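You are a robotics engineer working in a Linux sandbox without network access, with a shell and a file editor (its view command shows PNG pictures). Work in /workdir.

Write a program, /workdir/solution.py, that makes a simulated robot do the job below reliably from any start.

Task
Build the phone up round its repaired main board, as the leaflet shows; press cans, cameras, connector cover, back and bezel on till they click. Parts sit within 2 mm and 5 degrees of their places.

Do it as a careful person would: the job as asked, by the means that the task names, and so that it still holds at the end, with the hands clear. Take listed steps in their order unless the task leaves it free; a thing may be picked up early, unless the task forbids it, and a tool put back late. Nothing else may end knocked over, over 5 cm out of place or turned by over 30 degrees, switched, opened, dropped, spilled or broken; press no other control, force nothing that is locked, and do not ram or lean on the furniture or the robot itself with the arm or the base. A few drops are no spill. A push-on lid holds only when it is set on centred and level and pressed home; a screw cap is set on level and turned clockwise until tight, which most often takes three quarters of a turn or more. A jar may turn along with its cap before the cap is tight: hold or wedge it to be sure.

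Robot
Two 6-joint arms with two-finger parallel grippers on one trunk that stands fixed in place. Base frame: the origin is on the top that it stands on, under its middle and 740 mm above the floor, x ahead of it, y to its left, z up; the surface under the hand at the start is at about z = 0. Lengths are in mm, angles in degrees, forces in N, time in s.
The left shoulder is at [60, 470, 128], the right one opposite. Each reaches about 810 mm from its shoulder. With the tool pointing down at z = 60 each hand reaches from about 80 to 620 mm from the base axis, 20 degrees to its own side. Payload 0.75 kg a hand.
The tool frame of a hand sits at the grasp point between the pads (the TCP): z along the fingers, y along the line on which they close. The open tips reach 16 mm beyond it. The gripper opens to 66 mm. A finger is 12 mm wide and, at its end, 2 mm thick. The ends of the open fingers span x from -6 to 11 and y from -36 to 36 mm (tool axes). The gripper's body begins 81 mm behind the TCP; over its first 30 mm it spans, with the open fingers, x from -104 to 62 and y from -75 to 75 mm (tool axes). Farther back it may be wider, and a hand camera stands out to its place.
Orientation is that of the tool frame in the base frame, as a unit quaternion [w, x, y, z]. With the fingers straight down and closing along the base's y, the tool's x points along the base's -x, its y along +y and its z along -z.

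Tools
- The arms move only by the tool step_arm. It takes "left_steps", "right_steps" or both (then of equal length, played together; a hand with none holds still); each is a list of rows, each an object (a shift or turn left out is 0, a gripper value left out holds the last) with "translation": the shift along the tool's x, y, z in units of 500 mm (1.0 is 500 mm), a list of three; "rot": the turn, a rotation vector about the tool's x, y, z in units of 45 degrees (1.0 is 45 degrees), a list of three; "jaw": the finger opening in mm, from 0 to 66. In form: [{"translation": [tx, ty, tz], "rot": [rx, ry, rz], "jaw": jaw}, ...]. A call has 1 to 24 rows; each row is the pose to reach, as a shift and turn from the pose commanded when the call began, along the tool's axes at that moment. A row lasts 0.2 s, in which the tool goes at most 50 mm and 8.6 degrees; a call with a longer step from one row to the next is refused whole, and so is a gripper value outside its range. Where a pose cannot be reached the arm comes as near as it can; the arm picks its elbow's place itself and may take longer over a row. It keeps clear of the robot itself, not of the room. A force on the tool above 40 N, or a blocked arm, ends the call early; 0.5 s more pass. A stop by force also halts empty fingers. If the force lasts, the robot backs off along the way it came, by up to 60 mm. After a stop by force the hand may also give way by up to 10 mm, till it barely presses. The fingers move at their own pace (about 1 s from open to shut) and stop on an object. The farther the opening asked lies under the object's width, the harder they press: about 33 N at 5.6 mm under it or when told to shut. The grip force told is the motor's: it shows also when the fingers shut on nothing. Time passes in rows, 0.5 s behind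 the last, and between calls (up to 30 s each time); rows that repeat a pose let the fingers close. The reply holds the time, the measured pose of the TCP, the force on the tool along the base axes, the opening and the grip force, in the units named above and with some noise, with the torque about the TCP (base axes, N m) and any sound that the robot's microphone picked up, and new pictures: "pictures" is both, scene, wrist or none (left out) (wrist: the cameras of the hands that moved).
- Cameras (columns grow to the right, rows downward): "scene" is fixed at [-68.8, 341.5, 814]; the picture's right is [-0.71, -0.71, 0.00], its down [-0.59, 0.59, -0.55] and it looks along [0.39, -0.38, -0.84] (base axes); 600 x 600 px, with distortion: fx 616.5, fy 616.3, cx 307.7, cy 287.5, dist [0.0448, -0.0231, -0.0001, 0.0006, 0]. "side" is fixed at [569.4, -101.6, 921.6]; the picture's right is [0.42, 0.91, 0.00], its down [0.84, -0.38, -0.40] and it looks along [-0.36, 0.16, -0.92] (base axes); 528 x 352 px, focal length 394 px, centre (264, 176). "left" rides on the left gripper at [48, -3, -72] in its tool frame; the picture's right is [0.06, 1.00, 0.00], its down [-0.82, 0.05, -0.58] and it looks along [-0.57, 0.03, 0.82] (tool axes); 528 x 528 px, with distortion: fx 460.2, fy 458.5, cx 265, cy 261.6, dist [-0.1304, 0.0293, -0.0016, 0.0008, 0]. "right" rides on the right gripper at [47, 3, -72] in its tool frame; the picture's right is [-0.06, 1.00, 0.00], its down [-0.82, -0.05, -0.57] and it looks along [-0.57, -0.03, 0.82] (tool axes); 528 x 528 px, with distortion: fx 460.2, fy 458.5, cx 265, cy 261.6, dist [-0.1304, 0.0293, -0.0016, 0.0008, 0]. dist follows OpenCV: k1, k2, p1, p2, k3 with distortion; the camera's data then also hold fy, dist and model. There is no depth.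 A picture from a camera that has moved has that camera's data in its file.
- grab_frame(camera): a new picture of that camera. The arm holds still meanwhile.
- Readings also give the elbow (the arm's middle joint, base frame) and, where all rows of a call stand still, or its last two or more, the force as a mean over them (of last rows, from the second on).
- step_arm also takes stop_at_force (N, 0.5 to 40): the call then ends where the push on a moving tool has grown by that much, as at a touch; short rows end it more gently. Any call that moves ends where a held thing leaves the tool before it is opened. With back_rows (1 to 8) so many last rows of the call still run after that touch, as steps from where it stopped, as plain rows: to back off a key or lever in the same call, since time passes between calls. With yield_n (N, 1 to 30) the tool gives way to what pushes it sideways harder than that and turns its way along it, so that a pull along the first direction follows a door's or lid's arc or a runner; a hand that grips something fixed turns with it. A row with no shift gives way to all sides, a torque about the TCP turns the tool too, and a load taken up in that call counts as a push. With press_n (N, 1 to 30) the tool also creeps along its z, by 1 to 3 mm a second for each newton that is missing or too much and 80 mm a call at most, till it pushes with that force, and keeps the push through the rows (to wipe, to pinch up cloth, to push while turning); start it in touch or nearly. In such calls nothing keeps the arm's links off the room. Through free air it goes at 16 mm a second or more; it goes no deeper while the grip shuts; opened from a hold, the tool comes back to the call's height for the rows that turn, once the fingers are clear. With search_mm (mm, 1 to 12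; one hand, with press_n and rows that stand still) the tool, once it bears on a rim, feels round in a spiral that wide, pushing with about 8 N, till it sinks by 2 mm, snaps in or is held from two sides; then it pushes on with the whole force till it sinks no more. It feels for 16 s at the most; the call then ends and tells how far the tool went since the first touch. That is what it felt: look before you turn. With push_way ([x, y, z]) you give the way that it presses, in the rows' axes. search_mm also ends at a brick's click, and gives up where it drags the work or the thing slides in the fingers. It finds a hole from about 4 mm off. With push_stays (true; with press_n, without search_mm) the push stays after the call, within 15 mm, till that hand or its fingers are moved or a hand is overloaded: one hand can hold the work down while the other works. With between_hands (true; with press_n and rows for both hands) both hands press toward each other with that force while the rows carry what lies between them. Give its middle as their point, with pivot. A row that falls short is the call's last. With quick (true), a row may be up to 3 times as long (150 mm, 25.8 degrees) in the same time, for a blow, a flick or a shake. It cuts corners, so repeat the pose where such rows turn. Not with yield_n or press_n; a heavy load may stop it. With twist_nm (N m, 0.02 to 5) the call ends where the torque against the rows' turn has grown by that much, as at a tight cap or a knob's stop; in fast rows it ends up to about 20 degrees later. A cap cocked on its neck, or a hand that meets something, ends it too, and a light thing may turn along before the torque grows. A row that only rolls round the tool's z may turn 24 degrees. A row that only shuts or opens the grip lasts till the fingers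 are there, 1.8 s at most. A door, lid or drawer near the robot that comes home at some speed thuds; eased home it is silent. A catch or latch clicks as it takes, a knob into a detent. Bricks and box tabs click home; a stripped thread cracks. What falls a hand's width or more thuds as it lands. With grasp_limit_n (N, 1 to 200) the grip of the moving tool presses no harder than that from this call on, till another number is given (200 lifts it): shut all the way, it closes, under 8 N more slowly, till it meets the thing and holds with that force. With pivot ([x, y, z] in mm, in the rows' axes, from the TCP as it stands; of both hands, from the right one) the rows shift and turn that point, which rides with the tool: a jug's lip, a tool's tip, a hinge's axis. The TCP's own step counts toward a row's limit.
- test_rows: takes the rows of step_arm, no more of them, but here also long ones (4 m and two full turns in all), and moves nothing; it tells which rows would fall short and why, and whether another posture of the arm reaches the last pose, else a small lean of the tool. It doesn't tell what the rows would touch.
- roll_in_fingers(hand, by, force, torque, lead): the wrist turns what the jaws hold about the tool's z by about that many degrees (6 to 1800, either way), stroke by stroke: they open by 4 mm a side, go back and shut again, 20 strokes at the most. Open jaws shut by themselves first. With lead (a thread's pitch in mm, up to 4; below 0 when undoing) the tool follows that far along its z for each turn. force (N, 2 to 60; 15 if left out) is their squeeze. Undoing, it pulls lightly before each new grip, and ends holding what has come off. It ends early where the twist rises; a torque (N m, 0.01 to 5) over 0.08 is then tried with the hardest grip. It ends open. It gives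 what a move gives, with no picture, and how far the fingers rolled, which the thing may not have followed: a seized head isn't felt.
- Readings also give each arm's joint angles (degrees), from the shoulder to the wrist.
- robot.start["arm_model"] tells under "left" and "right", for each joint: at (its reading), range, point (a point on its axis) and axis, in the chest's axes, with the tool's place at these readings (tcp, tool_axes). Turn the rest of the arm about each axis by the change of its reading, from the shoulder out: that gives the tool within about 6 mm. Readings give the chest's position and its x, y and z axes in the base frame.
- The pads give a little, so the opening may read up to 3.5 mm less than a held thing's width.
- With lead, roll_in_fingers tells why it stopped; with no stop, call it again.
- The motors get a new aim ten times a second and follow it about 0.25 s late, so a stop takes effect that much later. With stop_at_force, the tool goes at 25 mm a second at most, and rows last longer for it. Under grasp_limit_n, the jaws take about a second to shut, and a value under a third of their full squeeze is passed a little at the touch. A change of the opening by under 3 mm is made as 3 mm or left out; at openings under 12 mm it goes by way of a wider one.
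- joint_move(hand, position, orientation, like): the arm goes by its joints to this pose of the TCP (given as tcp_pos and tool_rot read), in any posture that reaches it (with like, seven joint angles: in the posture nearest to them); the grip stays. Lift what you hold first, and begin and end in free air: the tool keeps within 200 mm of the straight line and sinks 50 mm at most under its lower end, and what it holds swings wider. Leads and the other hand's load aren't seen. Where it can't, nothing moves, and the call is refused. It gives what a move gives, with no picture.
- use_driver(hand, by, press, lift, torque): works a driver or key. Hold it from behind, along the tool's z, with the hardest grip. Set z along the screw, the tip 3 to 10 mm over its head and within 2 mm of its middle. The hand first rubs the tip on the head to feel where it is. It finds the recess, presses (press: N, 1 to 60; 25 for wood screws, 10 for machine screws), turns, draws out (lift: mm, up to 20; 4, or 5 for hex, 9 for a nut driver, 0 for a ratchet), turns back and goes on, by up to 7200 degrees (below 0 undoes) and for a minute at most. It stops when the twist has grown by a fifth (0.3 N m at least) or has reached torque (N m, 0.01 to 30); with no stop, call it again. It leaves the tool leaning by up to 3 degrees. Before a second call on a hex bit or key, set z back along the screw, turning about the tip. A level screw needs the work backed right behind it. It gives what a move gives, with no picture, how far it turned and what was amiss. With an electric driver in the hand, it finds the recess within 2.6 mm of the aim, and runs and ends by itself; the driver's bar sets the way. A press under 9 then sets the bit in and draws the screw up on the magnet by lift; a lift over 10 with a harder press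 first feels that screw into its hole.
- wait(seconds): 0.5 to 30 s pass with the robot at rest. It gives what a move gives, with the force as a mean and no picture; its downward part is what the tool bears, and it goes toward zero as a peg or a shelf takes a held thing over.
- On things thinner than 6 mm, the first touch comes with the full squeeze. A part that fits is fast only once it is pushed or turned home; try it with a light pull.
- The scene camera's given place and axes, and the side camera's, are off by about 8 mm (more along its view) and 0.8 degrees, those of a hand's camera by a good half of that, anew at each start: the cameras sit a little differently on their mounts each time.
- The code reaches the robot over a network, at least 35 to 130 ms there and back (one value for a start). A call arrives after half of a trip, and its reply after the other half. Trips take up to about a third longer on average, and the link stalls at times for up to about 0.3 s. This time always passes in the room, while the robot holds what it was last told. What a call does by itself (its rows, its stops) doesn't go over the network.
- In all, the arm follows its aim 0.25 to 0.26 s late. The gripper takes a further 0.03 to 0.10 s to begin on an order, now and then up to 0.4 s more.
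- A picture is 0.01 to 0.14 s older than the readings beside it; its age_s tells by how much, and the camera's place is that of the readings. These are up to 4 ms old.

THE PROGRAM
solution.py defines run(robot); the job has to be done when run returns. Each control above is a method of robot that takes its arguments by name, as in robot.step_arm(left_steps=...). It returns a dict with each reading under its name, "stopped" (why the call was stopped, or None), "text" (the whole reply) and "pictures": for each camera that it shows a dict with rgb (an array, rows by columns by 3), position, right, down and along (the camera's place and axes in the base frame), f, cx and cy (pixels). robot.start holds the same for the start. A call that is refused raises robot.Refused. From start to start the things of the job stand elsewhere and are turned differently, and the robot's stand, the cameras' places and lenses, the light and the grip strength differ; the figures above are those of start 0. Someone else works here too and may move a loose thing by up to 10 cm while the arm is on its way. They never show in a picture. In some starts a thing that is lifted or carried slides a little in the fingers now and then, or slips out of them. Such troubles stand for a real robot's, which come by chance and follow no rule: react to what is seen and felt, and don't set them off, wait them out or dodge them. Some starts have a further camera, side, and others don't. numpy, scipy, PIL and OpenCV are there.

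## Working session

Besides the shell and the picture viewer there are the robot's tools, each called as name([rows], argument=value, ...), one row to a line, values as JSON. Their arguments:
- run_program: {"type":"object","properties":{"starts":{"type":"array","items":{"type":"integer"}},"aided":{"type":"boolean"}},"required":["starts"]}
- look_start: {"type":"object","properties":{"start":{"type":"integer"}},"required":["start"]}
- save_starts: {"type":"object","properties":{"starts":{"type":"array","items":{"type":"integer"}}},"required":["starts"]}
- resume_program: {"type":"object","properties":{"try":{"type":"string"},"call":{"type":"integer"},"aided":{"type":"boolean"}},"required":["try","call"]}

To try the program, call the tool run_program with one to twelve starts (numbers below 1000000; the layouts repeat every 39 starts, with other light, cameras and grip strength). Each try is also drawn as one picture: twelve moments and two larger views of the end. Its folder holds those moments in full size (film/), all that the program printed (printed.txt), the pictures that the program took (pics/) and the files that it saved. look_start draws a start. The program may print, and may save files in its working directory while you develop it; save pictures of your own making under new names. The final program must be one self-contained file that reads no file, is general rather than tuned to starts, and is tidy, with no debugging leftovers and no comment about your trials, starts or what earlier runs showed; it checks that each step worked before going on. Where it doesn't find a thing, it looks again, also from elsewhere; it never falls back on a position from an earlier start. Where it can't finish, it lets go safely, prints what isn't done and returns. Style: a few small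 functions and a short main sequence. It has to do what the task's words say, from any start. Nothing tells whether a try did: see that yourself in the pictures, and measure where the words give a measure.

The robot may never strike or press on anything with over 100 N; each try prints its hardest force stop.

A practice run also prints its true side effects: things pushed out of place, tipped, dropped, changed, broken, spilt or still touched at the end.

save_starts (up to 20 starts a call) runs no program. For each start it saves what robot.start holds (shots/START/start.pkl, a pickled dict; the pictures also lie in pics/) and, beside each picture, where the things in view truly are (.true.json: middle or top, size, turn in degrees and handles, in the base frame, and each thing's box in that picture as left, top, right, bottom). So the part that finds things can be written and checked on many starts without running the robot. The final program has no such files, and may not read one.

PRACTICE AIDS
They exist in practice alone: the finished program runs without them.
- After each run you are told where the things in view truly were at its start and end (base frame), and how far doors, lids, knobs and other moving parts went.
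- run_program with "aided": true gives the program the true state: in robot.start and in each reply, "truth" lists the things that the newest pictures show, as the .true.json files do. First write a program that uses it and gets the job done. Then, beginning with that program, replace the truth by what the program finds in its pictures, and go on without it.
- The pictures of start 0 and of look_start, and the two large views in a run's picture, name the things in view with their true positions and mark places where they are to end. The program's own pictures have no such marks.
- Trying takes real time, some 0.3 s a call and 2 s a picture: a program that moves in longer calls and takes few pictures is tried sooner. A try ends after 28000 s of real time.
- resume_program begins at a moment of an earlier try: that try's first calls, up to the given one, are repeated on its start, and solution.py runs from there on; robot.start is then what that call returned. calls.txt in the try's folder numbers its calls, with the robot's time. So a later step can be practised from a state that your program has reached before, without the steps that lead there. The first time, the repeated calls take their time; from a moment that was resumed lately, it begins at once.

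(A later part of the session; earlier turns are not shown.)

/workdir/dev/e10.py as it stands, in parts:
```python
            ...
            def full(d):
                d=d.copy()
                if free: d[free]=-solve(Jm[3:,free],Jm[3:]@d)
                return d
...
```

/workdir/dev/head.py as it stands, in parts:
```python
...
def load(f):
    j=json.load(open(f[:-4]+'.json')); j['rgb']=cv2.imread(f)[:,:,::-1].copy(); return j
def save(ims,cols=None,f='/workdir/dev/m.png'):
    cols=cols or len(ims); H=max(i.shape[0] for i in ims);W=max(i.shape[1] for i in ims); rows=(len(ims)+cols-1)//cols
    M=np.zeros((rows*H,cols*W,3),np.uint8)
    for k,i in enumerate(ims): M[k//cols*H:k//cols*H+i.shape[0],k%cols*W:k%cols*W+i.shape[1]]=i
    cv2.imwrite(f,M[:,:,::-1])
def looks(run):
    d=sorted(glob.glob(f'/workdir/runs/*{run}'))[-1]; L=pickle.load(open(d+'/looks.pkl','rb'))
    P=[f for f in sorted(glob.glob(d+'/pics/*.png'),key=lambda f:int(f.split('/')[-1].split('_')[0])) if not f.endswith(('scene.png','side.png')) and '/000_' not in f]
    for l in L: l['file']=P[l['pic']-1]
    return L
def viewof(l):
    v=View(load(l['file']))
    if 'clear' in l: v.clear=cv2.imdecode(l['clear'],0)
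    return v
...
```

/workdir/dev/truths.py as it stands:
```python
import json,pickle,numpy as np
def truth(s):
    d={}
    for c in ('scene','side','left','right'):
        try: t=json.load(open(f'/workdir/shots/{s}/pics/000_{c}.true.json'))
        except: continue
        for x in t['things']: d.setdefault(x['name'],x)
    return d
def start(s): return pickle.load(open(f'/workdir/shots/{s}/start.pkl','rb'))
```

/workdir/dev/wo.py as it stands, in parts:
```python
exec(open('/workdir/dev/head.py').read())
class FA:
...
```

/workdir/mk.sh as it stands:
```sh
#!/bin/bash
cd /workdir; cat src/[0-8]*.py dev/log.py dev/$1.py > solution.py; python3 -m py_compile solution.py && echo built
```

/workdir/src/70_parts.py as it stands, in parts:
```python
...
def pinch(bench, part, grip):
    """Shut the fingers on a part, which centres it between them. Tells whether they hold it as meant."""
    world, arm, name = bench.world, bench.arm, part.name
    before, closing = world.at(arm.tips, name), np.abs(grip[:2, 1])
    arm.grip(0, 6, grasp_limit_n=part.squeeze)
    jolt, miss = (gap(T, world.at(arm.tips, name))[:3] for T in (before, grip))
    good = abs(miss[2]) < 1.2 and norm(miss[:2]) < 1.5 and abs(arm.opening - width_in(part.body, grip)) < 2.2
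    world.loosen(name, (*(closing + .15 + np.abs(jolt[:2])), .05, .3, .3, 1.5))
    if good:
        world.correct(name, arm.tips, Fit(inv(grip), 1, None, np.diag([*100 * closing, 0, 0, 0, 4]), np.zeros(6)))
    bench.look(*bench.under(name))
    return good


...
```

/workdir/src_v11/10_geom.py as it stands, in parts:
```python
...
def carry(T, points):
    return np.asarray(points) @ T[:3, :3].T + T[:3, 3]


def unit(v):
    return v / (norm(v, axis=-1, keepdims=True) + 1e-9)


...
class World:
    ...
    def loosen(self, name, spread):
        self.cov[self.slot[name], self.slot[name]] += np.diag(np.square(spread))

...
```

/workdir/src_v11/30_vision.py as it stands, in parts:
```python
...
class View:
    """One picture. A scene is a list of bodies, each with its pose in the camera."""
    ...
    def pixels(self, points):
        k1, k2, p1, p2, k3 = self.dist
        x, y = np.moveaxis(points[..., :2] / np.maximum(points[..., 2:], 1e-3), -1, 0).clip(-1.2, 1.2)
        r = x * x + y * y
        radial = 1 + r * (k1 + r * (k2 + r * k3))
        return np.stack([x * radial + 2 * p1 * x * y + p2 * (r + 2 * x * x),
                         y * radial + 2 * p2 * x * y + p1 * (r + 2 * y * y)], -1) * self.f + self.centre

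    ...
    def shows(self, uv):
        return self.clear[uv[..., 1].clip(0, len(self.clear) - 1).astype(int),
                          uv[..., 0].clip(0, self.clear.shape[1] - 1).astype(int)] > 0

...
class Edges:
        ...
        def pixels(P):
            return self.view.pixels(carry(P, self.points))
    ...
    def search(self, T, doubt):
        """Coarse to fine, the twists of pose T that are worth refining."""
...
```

```bash
cd /workdir/dev && cat st6.py; python3 st6.py 063; cd ..; grep -n -E "earpiece" runs/063_start136/full.txt | cut -c1-170 | sed -n '8,70p'
```

```text
# shares of the part in the check that follows its release, and in later confirms
from head import *
import re,collections
D=collections.defaultdict(list)
for f in sorted(sum([glob.glob(f'/workdir/runs/{r}_*/full.txt') for r in sys.argv[1:]],[])):
    txt=open(f).read().split('\n')
    for i,l in enumerate(txt):
        m=re.search(r'placed (.*) on (frame|main board|battery|back) ',l) or re.search(r'^(.*): the .* is not where',l)
        if m:
            s=[x for x in txt[i-3:i] if x.startswith('  v') and m[1] in x]
            if s: D[m[1]].append((max(float(re.search(r'share (\S+)',x)[1]) for x in s),f[14:26].split('/')[0].replace('_start',':'),s[-1].split()[0]))
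for n,d in D.items(): print('%-16s'%n,len(d),'median %.2f'%np.median([x[0] for x in d]),sorted(d)[:5])
main board       12 median 0.82 [(0.81, '063:133', 'v021'), (0.81, '063:135', 'v021'), (0.81, '063:144', 'v025'), (0.82, '063:140', 'v020'), (0.82, '063:141', 'v023')]
large can        12 median 0.94 [(0.88, '063:138', 'v033'), (0.92, '063:139', 'v033'), (0.92, '063:143', 'v031'), (0.93, '063:136', 'v030'), (0.93, '063:142', 'v036')]
small can        12 median 0.95 [(0.85, '063:138', 'v046'), (0.89, '063:142', 'v049'), (0.9, '063:135', 'v044'), (0.91, '063:139', 'v055'), (0.92, '063:136', 'v043')]
large camera     12 median 0.77 [(0.67, '063:143', 'v057'), (0.68, '063:134', 'v060'), (0.68, '063:138', 'v059'), (0.69, '063:140', 'v056'), (0.74, '063:135', 'v062')]
small camera     12 median 0.70 [(0.65, '063:135', 'v075'), (0.66, '063:133', 'v070'), (0.66, '063:137', 'v069'), (0.66, '063:138', 'v072'), (0.67, '063:141', 'v074')]
connector cover  12 median 0.91 [(0.6, '063:139', 'v094'), (0.66, '063:144', 'v087'), (0.83, '063:138', 'v085'), (0.88, '063:142', 'v088'), (0.89, '063:135', 'v088')]
coin motor       12 median 0.88 [(0.83, '063:143', 'v096'), (0.84, '063:141', 'v100'), (0.85, '063:139', 'v107'), (0.86, '063:133', 'v096'), (0.86, '063:135', 'v101')]
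earpiece         13 median 0.92 [(0.44, '063:136', 'v108'), (0.7, '063:136', 'v105'), (0.88, '063:142', 'v129'), (0.91, '063:134', 'v109'), (0.91, '063:137', 'v105')]
charging board   12 median 0.64 [(0.53, '063:141', 'v120'), (0.54, '063:136', 'v125'), (0.57, '063:139', 'v127'), (0.6, '063:143', 'v116'), (0.6, '063:144', 'v120')]
loudspeaker      12 median 0.82 [(0.67, '063:141', 'v130'), (0.79, '063:137', 'v125'), (0.81, '063:134', 'v129'), (0.81, '063:135', 'v131'), (0.81, '063:138', 'v137')]
battery          12 median 0.87 [(0.81, '063:133', 'v136'), (0.82, '063:143', 'v136'), (0.83, '063:139', 'v147'), (0.86, '063:135', 'v141'), (0.87, '063:137', 'v135')]
coil plate       12 median 0.70 [(0.64, '063:133', 'v146'), (0.64, '063:143', 'v146'), (0.65, '063:141', 'v150'), (0.67, '063:134', 'v149'), (0.68, '063:142', 'v169')]
back             12 median 0.84 [(0.79, '063:135', 'v202'), (0.84, '063:133', 'v179'), (0.84, '063:136', 'v200'), (0.84, '063:138', 'v203'), (0.84, '063:141', 'v199')]
bezel            13 median 0.87 [(0.19, '063:135', 'v206'), (0.84, '063:135', 'v231'), (0.85, '063:133', 'v192'), (0.86, '063:141', 'v212'), (0.86, '063:143', 'v215')]
SIM carrier      2 median 0.40 [(0.35, '063:143', 'v167'), (0.45, '063:143', 'v179')]
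557:  v098 earpiece         n  60 share 0.78 [-0.01 -0.13 -0.01 -0.02  0.   -0.17] sd [0.68 0.71 0.13 1.67] 0.1s g0
559:== pinch t=875 earpiece left
561:  v099 earpiece         n  54 share 0.15 [-0.02  0.    0.   -0.   -0.01 -0.  ] sd [0.16 0.34 0.13 0.5 ] 0.0s g0
562:  v099 earpiece         n  54 share 0.82 [-0.04  2.25  0.06 -0.01 -0.01  0.02] sd [0.62 0.69 0.13 0.71] 0.1s g0
563:  ok nudged earpiece [-0.04  2.25  0.06 -0.01 -0.01  0.02] 0.15->0.82
564:  ok held earpiece 12.5 [ 0.13 -2.18  3.34] tilt 32
566:  v100 earpiece         n  69 share 0.69 [ 0.01  0.03  0.04 -0.06  0.05 -0.04] sd [0.14 0.27 0.16 0.75] 0.0s g0
567:  v100 earpiece         n  69 share 0.72 [ 0.02  0.    0.22  0.39  0.23 -0.04] sd [0.24 0.34 1.51 0.9 ] 0.2s g0
568:== place t=882 earpiece left
571:  v101 earpiece         n  70 share 0.75 [-0.    0.01  0.01 -0.16  0.    0.01] sd [0.08 0.26 0.15 0.72] 0.0s g0
572:  v101 earpiece         n  86 share 0.81 [ 0.04  0.01  0.25  1.28 -0.55  0.07] sd [0.22 0.33 1.51 0.88] 0.2s g1
575:  v102 earpiece         n  70 share 0.91 [ 0.01 -0.02  0.01  0.01 -0.   -0.01] sd [0.07 0.25 0.14 0.7 ] 0.0s g0
579:  v103 earpiece         n  70 share 0.90 [ 0.   -0.01  0.01 -0.03 -0.03  0.02] sd [0.06 0.25 0.14 0.68] 0.0s g0
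583:  v104 earpiece         n  70 share 0.86 [ 0.    0.01  0.   -0.02 -0.   -0.  ] sd [0.05 0.24 0.14 0.66] 0.0s g0
588:  v105 earpiece         n  76 share 0.54 [-0.28 -0.34 -0.2   0.    0.02  0.22] sd [1.   1.01 0.7  2.51] 0.1s g0
589:  v105 earpiece         n  76 share 0.56 [-0.23 -2.22 -0.92  0.02  0.15 -0.13] sd [1.17 1.18 0.7  2.55] 0.2s g0
590:  v105 earpiece         n 117 share 0.53 [0.83 0.97 0.02 0.93 0.1  0.43] sd [1.51 1.51 0.51 5.  ] 0.3s g2
591:  v105 earpiece         n 117 share 0.51 [ 0.01  0.01 -0.    0.06  0.01 -0.05] sd [0.38 0.38 0.13 1.25] 0.1s g1
592:  v105 earpiece         n 105 share 0.68 [ 0.77 -3.67 -0.8  -8.91 -7.34  3.62] sd [3.5 3.5 2.5 5. ] 0.5s g2
593:  v105 earpiece         n  98 share 0.71 [ 0.01 -0.09  0.07 -0.2  -0.12  0.08] sd [0.88 0.88 0.62 1.25] 0.1s g2
594:  v105 earpiece         n 114 share 0.50 [ 0.87 -1.79  0.22  9.39  0.01  0.3 ] sd [3.5 3.5 2.5 5. ] 0.5s g2
595:  v105 earpiece         n  94 share 0.41 [-0.   -0.    0.02 -0.01  0.01 -0.03] sd [0.88 0.88 0.62 1.25] 0.1s g0
596:  v105 earpiece         n 100 share 0.73 [-0.64  1.2  -0.1  -0.87 -0.42 -0.77] sd [3.5 3.5 2.5 5. ] 0.5s g0
597:  v105 earpiece         n 100 share 0.63 [ 0.05 -0.01 -0.04 -0.41 -0.05  0.03] sd [0.88 0.88 0.62 1.25] 0.1s g0
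598:  v105 earpiece         n  76 share 0.58 [-0.55 -2.95 -0.36 -0.04  0.13 -0.45] sd [1.51 1.51 0.51 5.  ] 0.2s g0
599:  v105 earpiece         n  76 share 0.57 [-0.01 -0.04 -0.   -0.01  0.01 -0.08] sd [0.38 0.38 0.13 1.25] 0.1s g0
600:  v105 earpiece         n 114 share 0.49 [-0.57 -1.81  0.3   9.46 -0.88 -0.03] sd [3.5 3.5 2.5 5. ] 0.5s g1
601:  v105 earpiece         n  94 share 0.41 [ 0.01  0.03  0.03 -0.02  0.03  0.08] sd [0.88 0.88 0.62 1.25] 0.1s g0
602:  v105 earpiece         n 100 share 0.55 [-2.19  0.01 -0.67  1.05  8.18  0.39] sd [3.5 3.5 2.5 5. ] 0.5s g0
603:  v105 earpiece         n 100 share 0.70 [ 0.06  0.34  0.21 -0.49 -0.32  0.14] sd [0.88 0.88 0.62 1.25] 0.1s g0
604:  v105 earpiece         n 105 share 0.64 [-2.18 -2.81 -1.23 -8.26  8.52 -1.71] sd [3.5 3.5 2.5 5. ] 0.5s g1
605:  v105 earpiece         n  97 share 0.70 [-0.05 -0.07  0.01 -0.32  0.13  0.09] sd [0.88 0.88 0.62 1.25] 0.1s g1
606:  v105 earpiece         n 114 share 0.49 [-2.02 -1.81  0.46  9.24 -1.14 -0.09] sd [3.5 3.5 2.5 5. ] 0.5s g2
607:  v105 earpiece         n  94 share 0.41 [-0.02 -0.04  0.01  0.    0.01 -0.03] sd [0.88 0.88 0.62 1.25] 0.1s g0
608:BAD placed earpiece on frame [-0.6  -3.72  0.26 -8.72  3.18  4.42]
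609:== choose_grip t=933 earpiece left
610:grip earpiece left [-0.    0.17  4.6 ] yaw -90 lean 44 frame
611:== pick t=933 earpiece left
615:  v106 earpiece         n  98 share 0.66 [ 0.35  0.37  0.   -0.03  0.02 -0.41] sd [1.66 1.67 0.16 2.92] 0.3s g2
616:  v106 earpiece         n  98 share 0.64 [ 0.34  0.38  0.   -0.02  0.01 -0.53] sd [1.76 1.77 0.16 2.96] 0.3s g1
620:  v107 earpiece         n  96 share 0.54 [-0.3  -0.31 -0.01  0.03 -0.   -0.01] sd [0.43 0.47 0.12 1.74] 0.1s g1
621:  v107 earpiece         n  96 share 0.52 [-0.31 -0.45 -0.01  0.03 -0.01  0.25] sd [0.74 0.76 0.12 1.81] 0.1s g2
627:  v108 earpiece         n  94 share 0.43 [ 0.4   0.07  0.01  0.   -0.02 -0.23] sd [0.34 0.41 0.12 1.46] 0.0s g2
628:  v108 earpiece         n  94 share 0.44 [ 0.43  0.19  0.01  0.01 -0.03 -0.14] sd [0.69 0.73 0.12 1.54] 0.1s g2
629:earpiece: the earpiece is not where it should be
630:== recover t=969 earpiece left
642:== confirm t=994 earpiece right
646:  v114 earpiece         n  90 share 0.88 [ 0.1   4.29 -1.15 11.32  1.06 -1.61] sd [3.36 3.36 2.37 5.  ] 0.4s g0
650:  v115 earpiece         n  76 share 0.92 [ 0.2  -0.15  0.63 -0.79 -0.4   0.03] sd [0.57 0.33 1.85 1.27] 0.0s g0
651:confirm earpiece True [417. -48.  25.] -> [420.2 -48.5  24.3] tilt 4 t=1000
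```

```bash
cd /workdir && sed -n 550,566p runs/063_start136/full.txt | cut -c1-170; sed -n 642,660p runs/063_start136/full.txt | cut -c1-170; python3 - <<'EOF'
import sys; sys.path.insert(0,'/workdir/dev')
exec(open('/workdir/dev/head.py').read())
L=looks('063_start136'); ims=[]
for no in 98,99,104,105,107,114,115,121,135:
    l=[l for l in L if l['no']==no][-1]; V=View(load(l['file'])); im=load(l['file'])['rgb']
    c=V.pixels(carry(l['scene']['earpiece'],np.array([[0,0,2.]])))[0].astype(int)
    im=np.pad(im,((60,60),(60,60),(0,0)))[c[1]:c[1]+120,c[0]:c[0]+120][::-1,::-1]
    if im.shape[:2]!=(120,120): continue
    im=cv2.resize((255*(im/255)**.65).astype(np.uint8),None,fx=3,fy=3,interpolation=cv2.INTER_CUBIC); cv2.putText(im,str(no),(5,20),0,.7,(255,0,0),2); ims.append(im)
save(ims,3)
EOF
```

```text
  v097 left mat         n 188 share 0.79 [ 0.21  0.05  0.07  0.02 -0.05 -0.01] sd [0.19 0.23 0.21 0.08] 0.1s g0
  v097 earpiece         n  60 share 0.79 [ 0.03  0.16 -0.   -0.03 -0.   -0.02] sd [0.43 0.46 0.14 1.92] 0.1s g0
  v097 earpiece         n  60 share 0.79 [ 0.04  0.17 -0.01 -0.03 -0.    0.01] sd [0.74 0.75 0.14 1.98] 0.1s g0
  settle 8s [-0.7   1.33 -8.76  0.28  0.06  0.02] -> [-0.38  0.16 -0.85  0.55 -0.18 -0.  ]
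  settle 5s [-0.38  0.16 -5.85  0.55 -0.18 -0.  ] -> [ 0.19  0.11  0.02  0.23 -0.16  0.27]
  v098 left mat         n 187 share 0.77 [-0.03  0.02 -0.14 -0.03 -0.02  0.01] sd [0.17 0.2  0.19 0.08] 0.1s g0
  v098 earpiece         n  60 share 0.77 [-0.01 -0.09 -0.01 -0.02 -0.   -0.13] sd [0.33 0.37 0.13 1.59] 0.0s g0
  v098 earpiece         n  60 share 0.78 [-0.01 -0.13 -0.01 -0.02  0.   -0.17] sd [0.68 0.71 0.13 1.67] 0.1s g0
  settle 0s [ 0.03  0.09 -0.13  0.36 -0.12  0.07] -> [ 0.03  0.09 -0.13  0.36 -0.12  0.07]
== pinch t=875 earpiece left
  v099 left mat         n 177 share 0.81 [ 0.08  0.06 -0.03  0.01 -0.03 -0.01] sd [0.14 0.17 0.16 0.07] 0.1s g0
  v099 earpiece         n  54 share 0.15 [-0.02  0.    0.   -0.   -0.01 -0.  ] sd [0.16 0.34 0.13 0.5 ] 0.0s g0
  v099 earpiece         n  54 share 0.82 [-0.04  2.25  0.06 -0.01 -0.01  0.02] sd [0.62 0.69 0.13 0.71] 0.1s g0
  ok nudged earpiece [-0.04  2.25  0.06 -0.01 -0.01  0.02] 0.15->0.82
  ok held earpiece 12.5 [ 0.13 -2.18  3.34] tilt 32
  v100 left mat         n 250 share 0.78 [-0.13  0.    0.04 -0.    0.04  0.01] sd [0.17 0.17 0.18 0.07] 0.1s g0
  v100 earpiece         n  69 share 0.69 [ 0.01  0.03  0.04 -0.06  0.05 -0.04] sd [0.14 0.27 0.16 0.75] 0.0s g0
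== confirm t=994 earpiece right
  v114 jig              n 280 share 0.85 [ 0.44  0.12  0.05  0.01 -0.03 -0.01] sd [0.65 0.64 0.98 0.12] 0.2s g0
  v114 frame            n 274 share 0.68 [-0.03  0.01  0.   -0.01 -0.   -0.01] sd [0.15 0.13 0.23 0.13] 0.1s g2
  v114 frame            n 274 share 0.68 [-0.04  0.02  0.01 -0.   -0.   -0.01] sd [0.62 0.61 0.23 0.52] 0.2s g2
  v114 earpiece         n  90 share 0.88 [ 0.1   4.29 -1.15 11.32  1.06 -1.61] sd [3.36 3.36 2.37 5.  ] 0.4s g0
  v115 jig              n 274 share 0.93 [ 0.22 -0.39  0.04 -0.05 -0.    0.02] sd [0.84 0.77 0.27 0.09] 0.2s g0
  v115 frame            n 233 share 0.60 [ 0.04  0.01 -0.01  0.    0.01  0.  ] sd [0.13 0.11 0.22 0.1 ] 0.1s g1
  v115 frame            n 233 share 0.61 [ 0.19  0.02  0.    0.   -0.   -0.04] sd [0.61 0.61 0.22 0.51] 0.2s g2
  v115 earpiece         n  76 share 0.92 [ 0.2  -0.15  0.63 -0.79 -0.4   0.03] sd [0.57 0.33 1.85 1.27] 0.0s g0
confirm earpiece True [417. -48.  25.] -> [420.2 -48.5  24.3] tilt 4 t=1000
== choose_grip t=1000 charging board right
== pick t=1004 charging board left
  v116 left mat         n 180 share 0.80 [-0.22  0.05 -0.32  0.01  0.02 -0.07] sd [0.59 0.62 0.8  0.13] 0.2s g0
  v116 charging board   n 316 share 0.76 [-0.01 -0.1   0.02  0.   -0.01 -0.11] sd [1.66 1.66 0.17 2.92] 0.4s g0
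  v116 charging board   n 316 share 0.76 [-0.01 -0.09  0.02  0.   -0.01 -0.12] sd [1.76 1.76 0.17 2.96] 0.4s g0
  v117 left mat         n 135 share 0.70 [-0.05 -0.17  0.06 -0.01 -0.01 -0.01] sd [0.22 0.18 0.24 0.1 ] 0.0s g0
  v117 charging board   n 294 share 0.76 [ 0.09  0.01  0.   -0.02  0.07  0.11] sd [0.42 0.41 0.15 1.05] 0.2s g0
  v117 charging board   n 294 share 0.77 [ 0.08  0.01  0.   -0.02  0.07  0.11] sd [0.73 0.73 0.15 1.16] 0.2s g0
  settle 8s [ -1.14   0.68 -10.92   0.24   0.34   0.12] -> [ 0.32 -0.22  0.26  0.25  0.15  0.16]
```

View /workdir/dev/m.png

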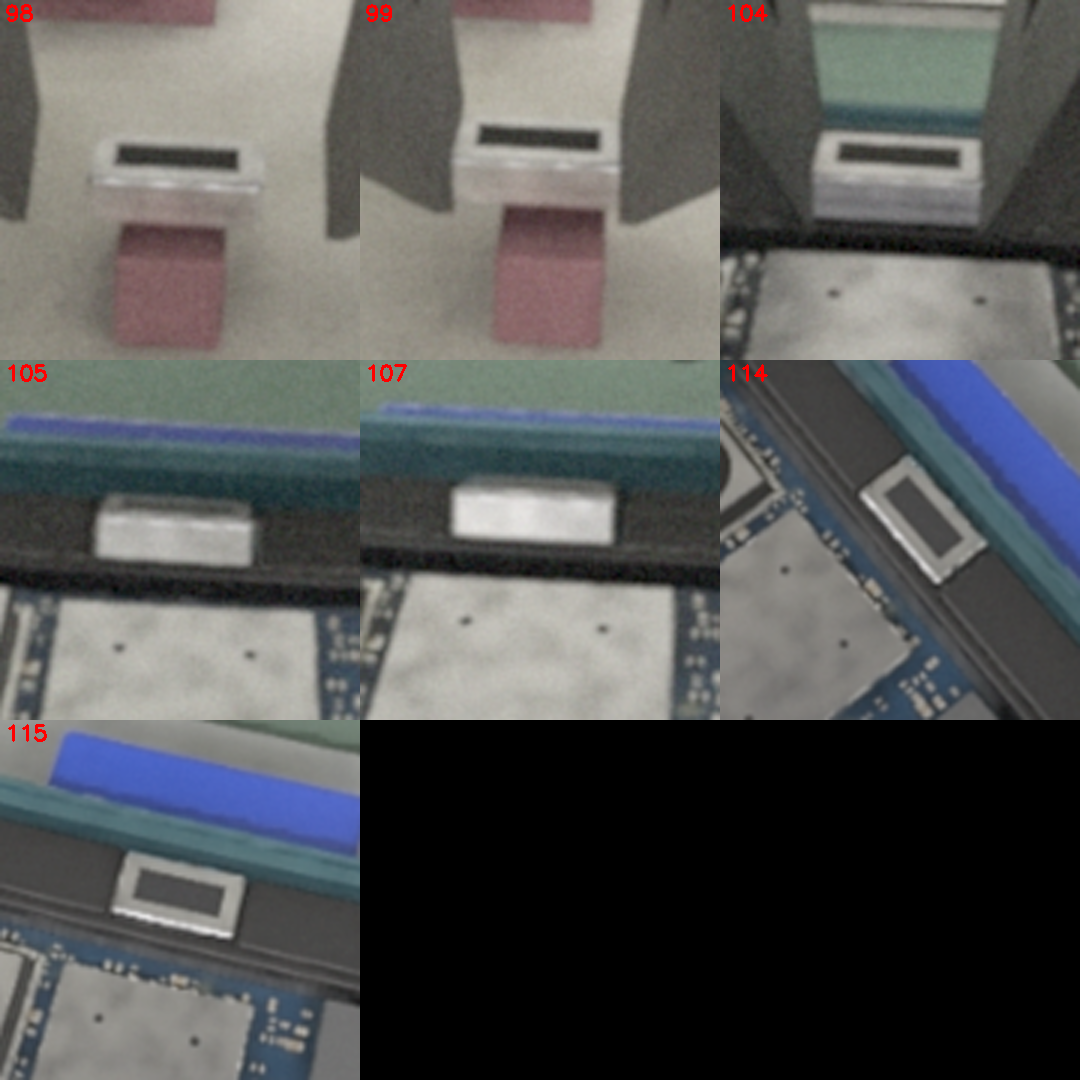

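```bash
cd /workdir && cat > dev/crop.py <<'EOF'
exec(open('/workdir/dev/head.py').read())
run,name,lo,hi=sys.argv[1],sys.argv[2],int(sys.argv[3]),int(sys.argv[4]); R=int(sys.argv[5]) if len(sys.argv)>5 else 40
L=looks(run); ims=[]
for no in range(lo,hi+1):
    ls=[l for l in L if l['no']==no]
    if not ls: continue
    l=ls[-1]; V=viewof(l); im=load(l['file'])['rgb']; p=carry(l['scene'][name],np.array([[0,0,2.]])); uv=V.pixels(p)
    if not V.shows(uv)[0] or p[0,2]>230: continue
    c=uv[0].astype(int)
    im=np.pad(im,((R,R),(R,R),(0,0)))[c[1]:c[1]+2*R,c[0]:c[0]+2*R][::-1,::-1]
    im=cv2.resize((255*(im/255)**.65).astype(np.uint8),(240,240),interpolation=cv2.INTER_CUBIC)
    el=np.degrees(np.arcsin(unit(inv(l['scene'][name])[:3,3])[2]))
    cv2.putText(im,'%d %s el%.0f'%(no,l.get('side','')[:1],el),(5,20),0,.6,(255,0,0),2); ims.append(im)
ims=ims[::max(1,len(ims)//16+ (len(ims)%16>0))]
save(ims,4)
EOF
python3 dev/crop.py 063_start136 earpiece 108 185
```

```text
(no output)
```

View /workdir/dev/m.png

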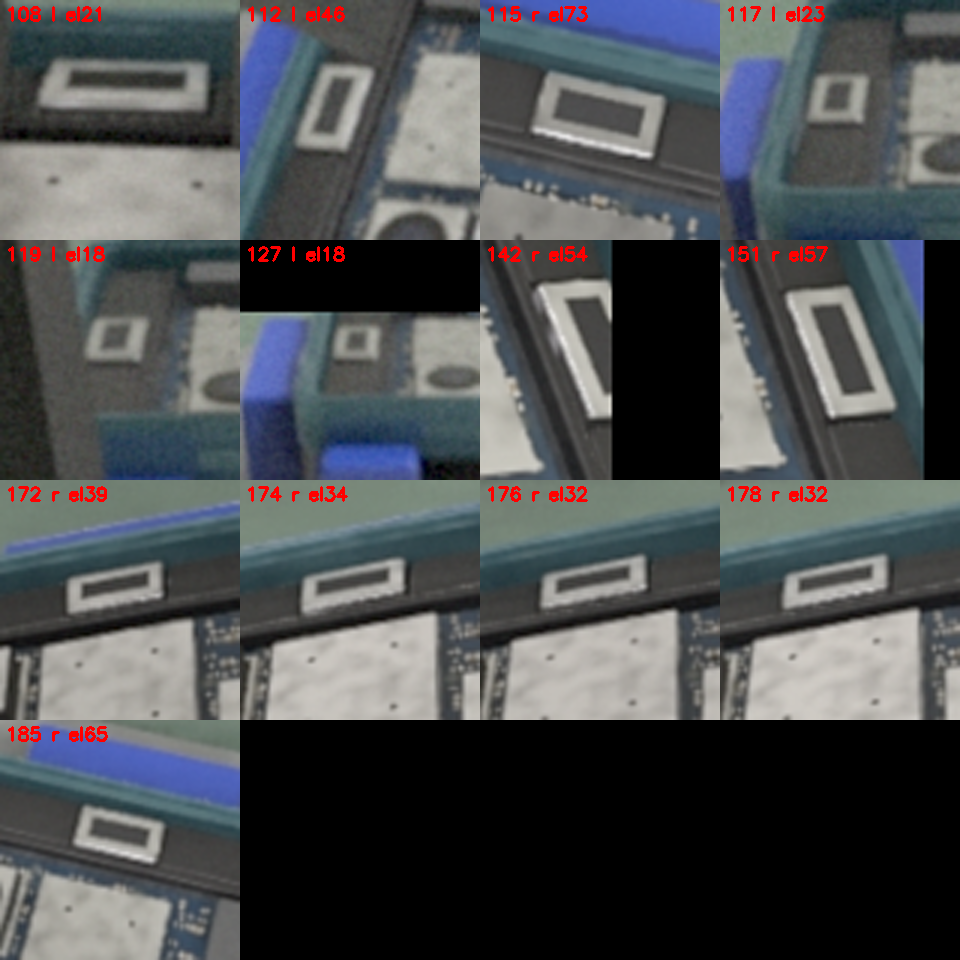

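```bash
cd /workdir/dev && cat lg.py; python3 lg.py 063_start136 868 890; python3 - <<'EOF'
exec(open('/workdir/dev/head.py').read())
import re
# nudges at pinch across runs
for f in sorted(sum([glob.glob(f'/workdir/runs/{r}_*/full.txt') for r in ('052','054','056','059','060','063')],[])):
    txt=open(f).read().split('\n')
    for i,l in enumerate(txt):
        if l.startswith('== pinch'):
            for x in txt[i+1:i+8]:
                if x.startswith(('  ok held','regrip')): break
                if x.startswith('  ok nudged'): print(f[14:26],l[9:],x[11:])
EOF
```

```text
from head import *
import pickle
L=pickle.load(open(glob.glob(f'/workdir/runs/{sys.argv[1]}/log.pkl')[0],'rb'))
t0,t1=map(float,sys.argv[2:4])
for k in L:
    if t0<=k['t']<=t1: print('%.1f'%k['t'],k['side'][0],k['tips'][:3,3].round(2),'aim-q',(k['aim']-k['q']).round(1),'q',k['q'].round(1),k['F'],k['o'])
868.8 l [340.09  49.55  21.24] aim-q [ 0.2  0.4  0.2 -0.6  0.1  0.6] q [ 67.6  27.8  94.1 -37.6  48.7  90.5] [2.2, -4.4, 1.0] 22.5
870.6 l [339.99  49.3   18.41] aim-q [ 0.   0.4 -0.  -0.1  0.   0.1] q [ 67.7  28.2  94.1 -38.2  48.6  91. ] [-3.1, 10.3, -1.3] 22.5
872.2 l [339.7   48.17  17.31] aim-q [-0.1  0.2  0.1  0.   0.1 -0.3] q [ 67.8  28.4  94.  -38.2  48.6  91.4] [1.9, -6.8, 0.4] 22.5
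873.1 l [339.56  48.84  15.88] aim-q [-0.1  0.1  0.3 -0.2  0.1 -0.1] q [ 67.7  28.4  94.3 -38.2  48.1  91.3] [3.3, -10.6, -0.1] 22.5
874.1 l [339.52  49.6   15.37] aim-q [-0.1 -0.6  0.1  0.   0.6 -0.2] q [ 67.7  28.4  94.3 -38.1  48.2  90.8] [3.7, -8.8, -3.3] 22.5
874.9 l [339.62  49.67  15.36] aim-q [ 0.   0.  -0.1 -0.2  0.5  0.1] q [ 67.6  28.4  94.4 -38.1  48.1  91. ] [1.7, -2.6, -1.5] 22.5
877.8 l [339.74  51.23  16.35] aim-q [-0.1  0.1 -0.1  0.1 -0.1 -0.3] q [ 67.7  28.3  94.4 -38.4  48.7  91.3] [0.5, -2.2, -0.4] 12.5
878.6 l [339.74  51.1   16.34] aim-q [-0.   0.1 -0.2  0.2  0.1 -0.3] q [ 67.7  28.3  94.5 -38.4  48.5  91.4] [1.1, -2.4, -0.2] 12.5
881.2 l [339.32  52.99  40.75] aim-q [ 0.1 -0.2 -0.3 -0.1  0.1  0.1] q [ 67.6  25.8  93.2 -36.2  51.8  87.9] [0.8, -2.1, -2.6] 12.5
882.0 l [339.32  52.89  40.84] aim-q [ 0.1 -0.2 -0.3 -0.1  0.1  0.1] q [ 67.6  25.8  93.2 -36.2  51.8  87.9] [1.2, -2.7, -2.9] 12.5
886.2 l [419.89 -51.16  59.56] aim-q [ 0.1  1.   0.7 -0.3 -0.2  0.4] q [ 64.3  52.4  41.3 -29.3  71.2  73. ] [-13.5, 27.6, -2.2] 12.5
887.0 l [419.98 -51.26  59.56] aim-q [ 0.1  0.9  0.8 -0.4 -0.2  0.4] q [ 64.3  52.5  41.2 -29.3  71.2  72.9] [-12.1, 25.6, -1.4] 12.5
889.5 l [419.23 -49.16  39.46] aim-q [ 0.2  0.5 -0.4 -0.2  0.5  0.2] q [ 64.3  53.2  43.6 -29.9  69.1  74.1] [1.6, -3.0, 0.6] 12.5
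054_start86/ t=554 connector cover left  connector cover [ 0.01  0.49  0.   -0.    0.03 -0.08] 0.48->0.66
054_start91/ t=260 small can left  small can [ 1.28  0.26  0.01 -0.04  0.01  0.08] 0.52->0.92
056_start94/ t=248 small can left  small can [ 1.    0.16  0.02 -0.    0.01 -0.  ] 0.11->0.97
056_start96/ t=241 small can left  small can [ 1.35  0.08  0.02 -0.03  0.03  0.07] 0.09->0.92
059_start107 t=748 coin motor left  coin motor [-0.21 -0.54 -0.01 -0.02  0.   -0.  ] 0.75->0.89
059_start111 t=803 coin motor left  coin motor [-0.04 -0.62 -0.01 -0.01 -0.   -0.  ] 0.61->0.96
059_start112 t=1213 SIM carrier right  SIM carrier [-1.51  0.06  0.02 -0.01  0.13  0.19] 0.49->0.93
059_start115 t=606 connector cover left  connector cover [ 0.01  0.52  0.   -0.02  0.09 -0.3 ] 0.48->0.71
059_start117 t=267 small can left  small can [ 0.77  0.27  0.   -0.02  0.01  0.03] 0.73->0.87
059_start120 t=76 main board left  main board [ 0.82  0.08  0.05 -0.02 -0.11 -0.01] 0.57->0.78
060_start122 t=1135 SIM carrier right  SIM carrier [-0.06  0.55 -0.   -0.06  0.11 -0.59] 0.74->0.88
060_start131 t=663 connector cover left  connector cover [-0.02  1.15  0.03  0.03 -0.18  0.33] 0.17->0.72
063_start134 t=1119 SIM carrier right  SIM carrier [-1.14  0.75  0.03 -0.03  0.16 -0.62] 0.47->0.87
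063_start136 t=83 main board left  main board [ 1.32  0.3   0.04 -0.05  0.04  0.06] 0.50->0.69
063_start136 t=875 earpiece left  earpiece [-0.04  2.25  0.06 -0.01 -0.01  0.02] 0.15->0.82
063_start140 t=908 charging board left  charging board [ 1.29  0.31  0.04 -0.01 -0.19  0.75] 0.47->0.62
```

```bash
cd /workdir/dev && python3 - <<'EOF'
exec(open('/workdir/dev/head.py').read())
import re
J=[]
for f in sorted(sum([glob.glob(f'/workdir/runs/{r}_*/full.txt') for r in ('056','059','060','063')],[])):
    txt=open(f).read().split('\n'); L=pickle.load(open(f[:-8]+'log.pkl','rb'))
    for i,l in enumerate(txt):
        if l.startswith('== pinch'):
            t=float(re.search(r't=(\d+)',l)[1]); k=min(range(len(L)),key=lambda k:abs(L[k]['t']-t))
            while L[k+1]['o']>L[k]['o']-1 and k<len(L)-2 and L[k]['t']<t+3: k+=1
            j=(L[k+1]['tips']-L[k]['tips'])[:3,3]
            nxt=[x for x in txt[i+1:i+9] if x.startswith(('  ok held','regrip','  ok nudged'))]
            J.append((j[2],f[14:26],l[9:],j,nxt[0][:75] if nxt else ''))
z=np.array([j[0] for j in J]); print(len(z),np.percentile(z,[1,5,25,50,75,95,99]))
for j in sorted(J,key=lambda j:-j[0])[:14]: print(*j[1:])
EOF
```

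```text
725 [-0.5  -0.28 -0.11 -0.    0.1   0.38  0.71]
060_start129 t=1352 back right [ 0.79 -1.03  1.61] regrip back 47.2 [ 6.37 -1.    1.31]
060_start129 t=1449 back right [ 1.38 -0.93  1.48] regrip back 46.9 [5.78 0.36 0.86]
060_start129 t=1564 back right [-0.33  0.04  1.05] regrip back 0.0 [ 1.54 -0.49  0.93]
063_start134 t=1356 bezel right [-0.4   1.24  1.01]   ok held bezel 16.4 [-0.02 -0.77 -0.99] tilt 0
063_start136 t=875 earpiece left [0.12 1.56 0.99]   ok nudged earpiece [-0.04  2.25  0.06 -0.01 -0.01  0.02] 0.15->0.82
060_start124 t=920 charging board left [0.19 0.11 0.94]   ok held charging board 18.2 [-0.59 -0.04 -1.55] tilt 8
060_start129 t=1889 back right [ 1.38 -2.05  0.8 ] regrip back 50.5 [4.11 0.36 0.72]
063_start140 t=274 small can left [ 0.71 -0.23  0.72]   ok held small can 13.7 [0.38 0.03 1.2 ] tilt 24
063_start134 t=857 charging board left [-0.97  0.24  0.68]   ok held charging board 18.2 [-0.27  0.1  -2.24] tilt 4
060_start123 t=1263 coil plate right [-0.3   0.43  0.55]   ok held coil plate 51.3 [ 0.06  0.05 -6.29] tilt 0
060_start131 t=79 main board left [-1.69  0.52  0.53]   ok held main board 37.8 [ 0.01  0.01 -0.37] tilt 20
059_start117 t=267 small can left [ 0.4  -0.38  0.5 ]   ok nudged small can [ 0.77  0.27  0.   -0.02  0.01  0.03] 0.73->0.87
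056_start105 t=138 large can left [ 0.34 -0.41  0.49]   ok held large can 21.6 [-0.35 -0.03 -0.38] tilt 12
060_start129 t=1295 back right [-0.13 -0.13  0.49]   ok held back 59.7 [-0.03 -0.89 -5.83] tilt 4
```

```bash
cd /workdir && python3 - <<'EOF'
p='src/70_parts.py'; s=open(p).read()
s=s.replace("world.loosen(name, (*(closing + .15 + np.abs(jolt[:2])), .05, .3, .3, 1.5))","world.loosen(name, (*(closing + .15 + np.abs(jolt[:2])), max(jolt[2], .05), .3, .3, 1.5))")
open(p,'w').write(s)
EOF
for s in 138 139 142; do grep -B9 -m2 "passed its limit.*stop)$" runs/063_start$s/full.txt | grep -E "push|limit|snap" | cut -c1-150; echo; done; grep -h "pressed" runs/063_start*/full.txt | awk '{$1="";print}' | sed 's/\] \[.*/]/' | sed 's/ pressed //' | sort | awk -F'[' '{k=$1; a[k]=a[k]" ["$2} END{for(k in a) print k,a[k]}' | tr -d ',' | sort
```

```text
  v push [ 0  0 -4] [-0.27  0.19 -0.52] [15.1, -23.6, 9.8]
  v push [ 0  0 -8] [-0.59  0.15 -0.73] [-3.8, 6.7, 7.9]
  v push [  0   0 -12] [-0.69  0.25 -1.03] [0.8, -1.1, 12.3]
  v push [  0   0 -16] [-0.59  0.25 -1.13] [13.7, -21.0, 23.2]
  v push [  0   0 -20] [-0.69  0.25 -1.23] [7.6, -12.2, 21.5]
  !! t=688.5 stopped in row 4 (left hand): the force on the tool passed its limit at 40 N (the readings []
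connector cover: stopped in row 4 (left hand): the force on the tool passed its limit at 40 N (the readings are from after the stop)

  v push [ 0  0 -4] [ 0.13 -0.17 -0.5 ] [2.7, 3.3, 5.3]
  v push [ 0  0 -8] [ 0.13 -0.37 -0.7 ] [7.3, 11.5, 13.1]
  v push [  0   0 -12] [ 0.23 -0.86 -0.61] [-4.4, -6.6, 13.1]
  v push [  0   0 -16] [ 0.22 -1.11 -0.8 ] [5.9, 7.8, 19.9]
  v push [  0   0 -20] [-0.13 -1.2  -0.9 ] [-4.9, -7.4, 18.8]
  v push [  0   0 -24] [-0.01 -1.52 -1.  ] [2.8, 5.3, 26.2]
  !! t=240.0 stopped in row 3 (right hand): the force on the tool passed its limit at 40 N (the reading []
large can: stopped in row 3 (right hand): the force on the tool passed its limit at 40 N (the readings are from after the stop)

  v push [ 0  0 -4] [ 0.14 -0.25 -0.66] [8.3, -11.0, 7.6]
  v push [ 0  0 -8] [-0.13  0.28 -0.92] [-4.7, 5.7, 7.7]
  v push [  0   0 -12] [-0.11  0.5  -0.99] [1.2, -2.4, 12.3]
  v push [  0   0 -16] [-0.21  0.5  -1.29] [11.0, -14.4, 20.8]
  v push [  0   0 -20] [-0.21  0.61 -1.39] [15.2, -19.7, 24.2]
  v push [  0   0 -24] [-0.21  0.71 -1.39] [1.0, -2.9, 22.4]
  !! t=705.6 stopped in row 3 (left hand): the force on the tool passed its limit at 40 N (the readings []
connector cover: stopped in row 3 (left hand): the force on the tool passed its limit at 40 N (the readings are from after the stop)
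  v push [ 0  0 -4] [-0.1   0.21 -0.8 ] [8.1, -11.3, 6.1]
  v push [ 0  0 -8] [-0.31  0.31 -1.3 ] [-2.9, 4.4, 8.2]
  v push [  0   0 -12] [-0.08  0.38 -1.18] [3.5, -5.2, 13.4]
  v push [  0   0 -16] [-0.16  0.36 -1.26] [14.1, -19.1, 21.4]
  v push [  0   0 -20] [-0.16  0.36 -1.46] [15.4, -23.0, 25.5]
  v push [  0   0 -24] [-0.26  0.46 -1.56] [2.4, -4.7, 22.9]
  !! t=764.9 stopped in row 2 (left hand): the force on the tool passed its limit at 40 N (the readings []
connector cover: stopped in row 2 (left hand): the force on the tool passed its limit at 40 N (the readings are from after the stop)

back left   [20 50 0] [24 49 0]
back right   [16 76 1] [16 78 0] [16 79 1] [20 47 0] [20 66 0] [20 67 0] [20 68 0] [24 61 0] [24 77 0] [24 79 1]
bezel left   [12 47 2] [16 48 4] [16 49 2] [16 59 0]
bezel right   [12 50 0] [12 61 1] [12 62 0] [12 65 0] [12 65 0] [16 48 0] [16 50 2] [16 63 0]
connector cover left   [16 49 4] [24 48 4]
connector cover right   [12 47 4] [16 56 1] [16 61 0] [16 71 0] [16 73 0] [16 75 0] [16 75 1] [20 62 0] [20 63 0] [24 74 0]
large camera left   [12 48 4] [8 45 4] [8 47 2] [8 57 0]
large camera right   [12 64 0] [16 48 2] [16 49 0] [16 59 0] [16 61 0] [16 62 0] [16 63 0] [8 50 2]
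large can left   [12 41 4] [8 40 4]
large can right   [12 39 4] [12 55 1] [12 56 0] [12 71 0] [16 66 0] [16 69 0] [16 69 0] [16 71 0] [20 57 0] [24 52 0]
small camera left   [12 49 0] [12 62 1] [16 47 0] [16 48 2]
small camera right   [12 51 0] [12 52 0] [12 62 0] [12 65 0] [12 66 1] [12 68 0] [12 68 1] [8 54 0]
small can right   [12 48 0] [12 61 0] [12 64 1] [12 74 0] [12 77 0] [12 78 1] [16 49 2] [16 50 4] [16 77 0] [16 79 1] [20 65 0] [20 66 0]
```

```bash
cd /workdir; ./mk.sh e26
```

```text
built
```

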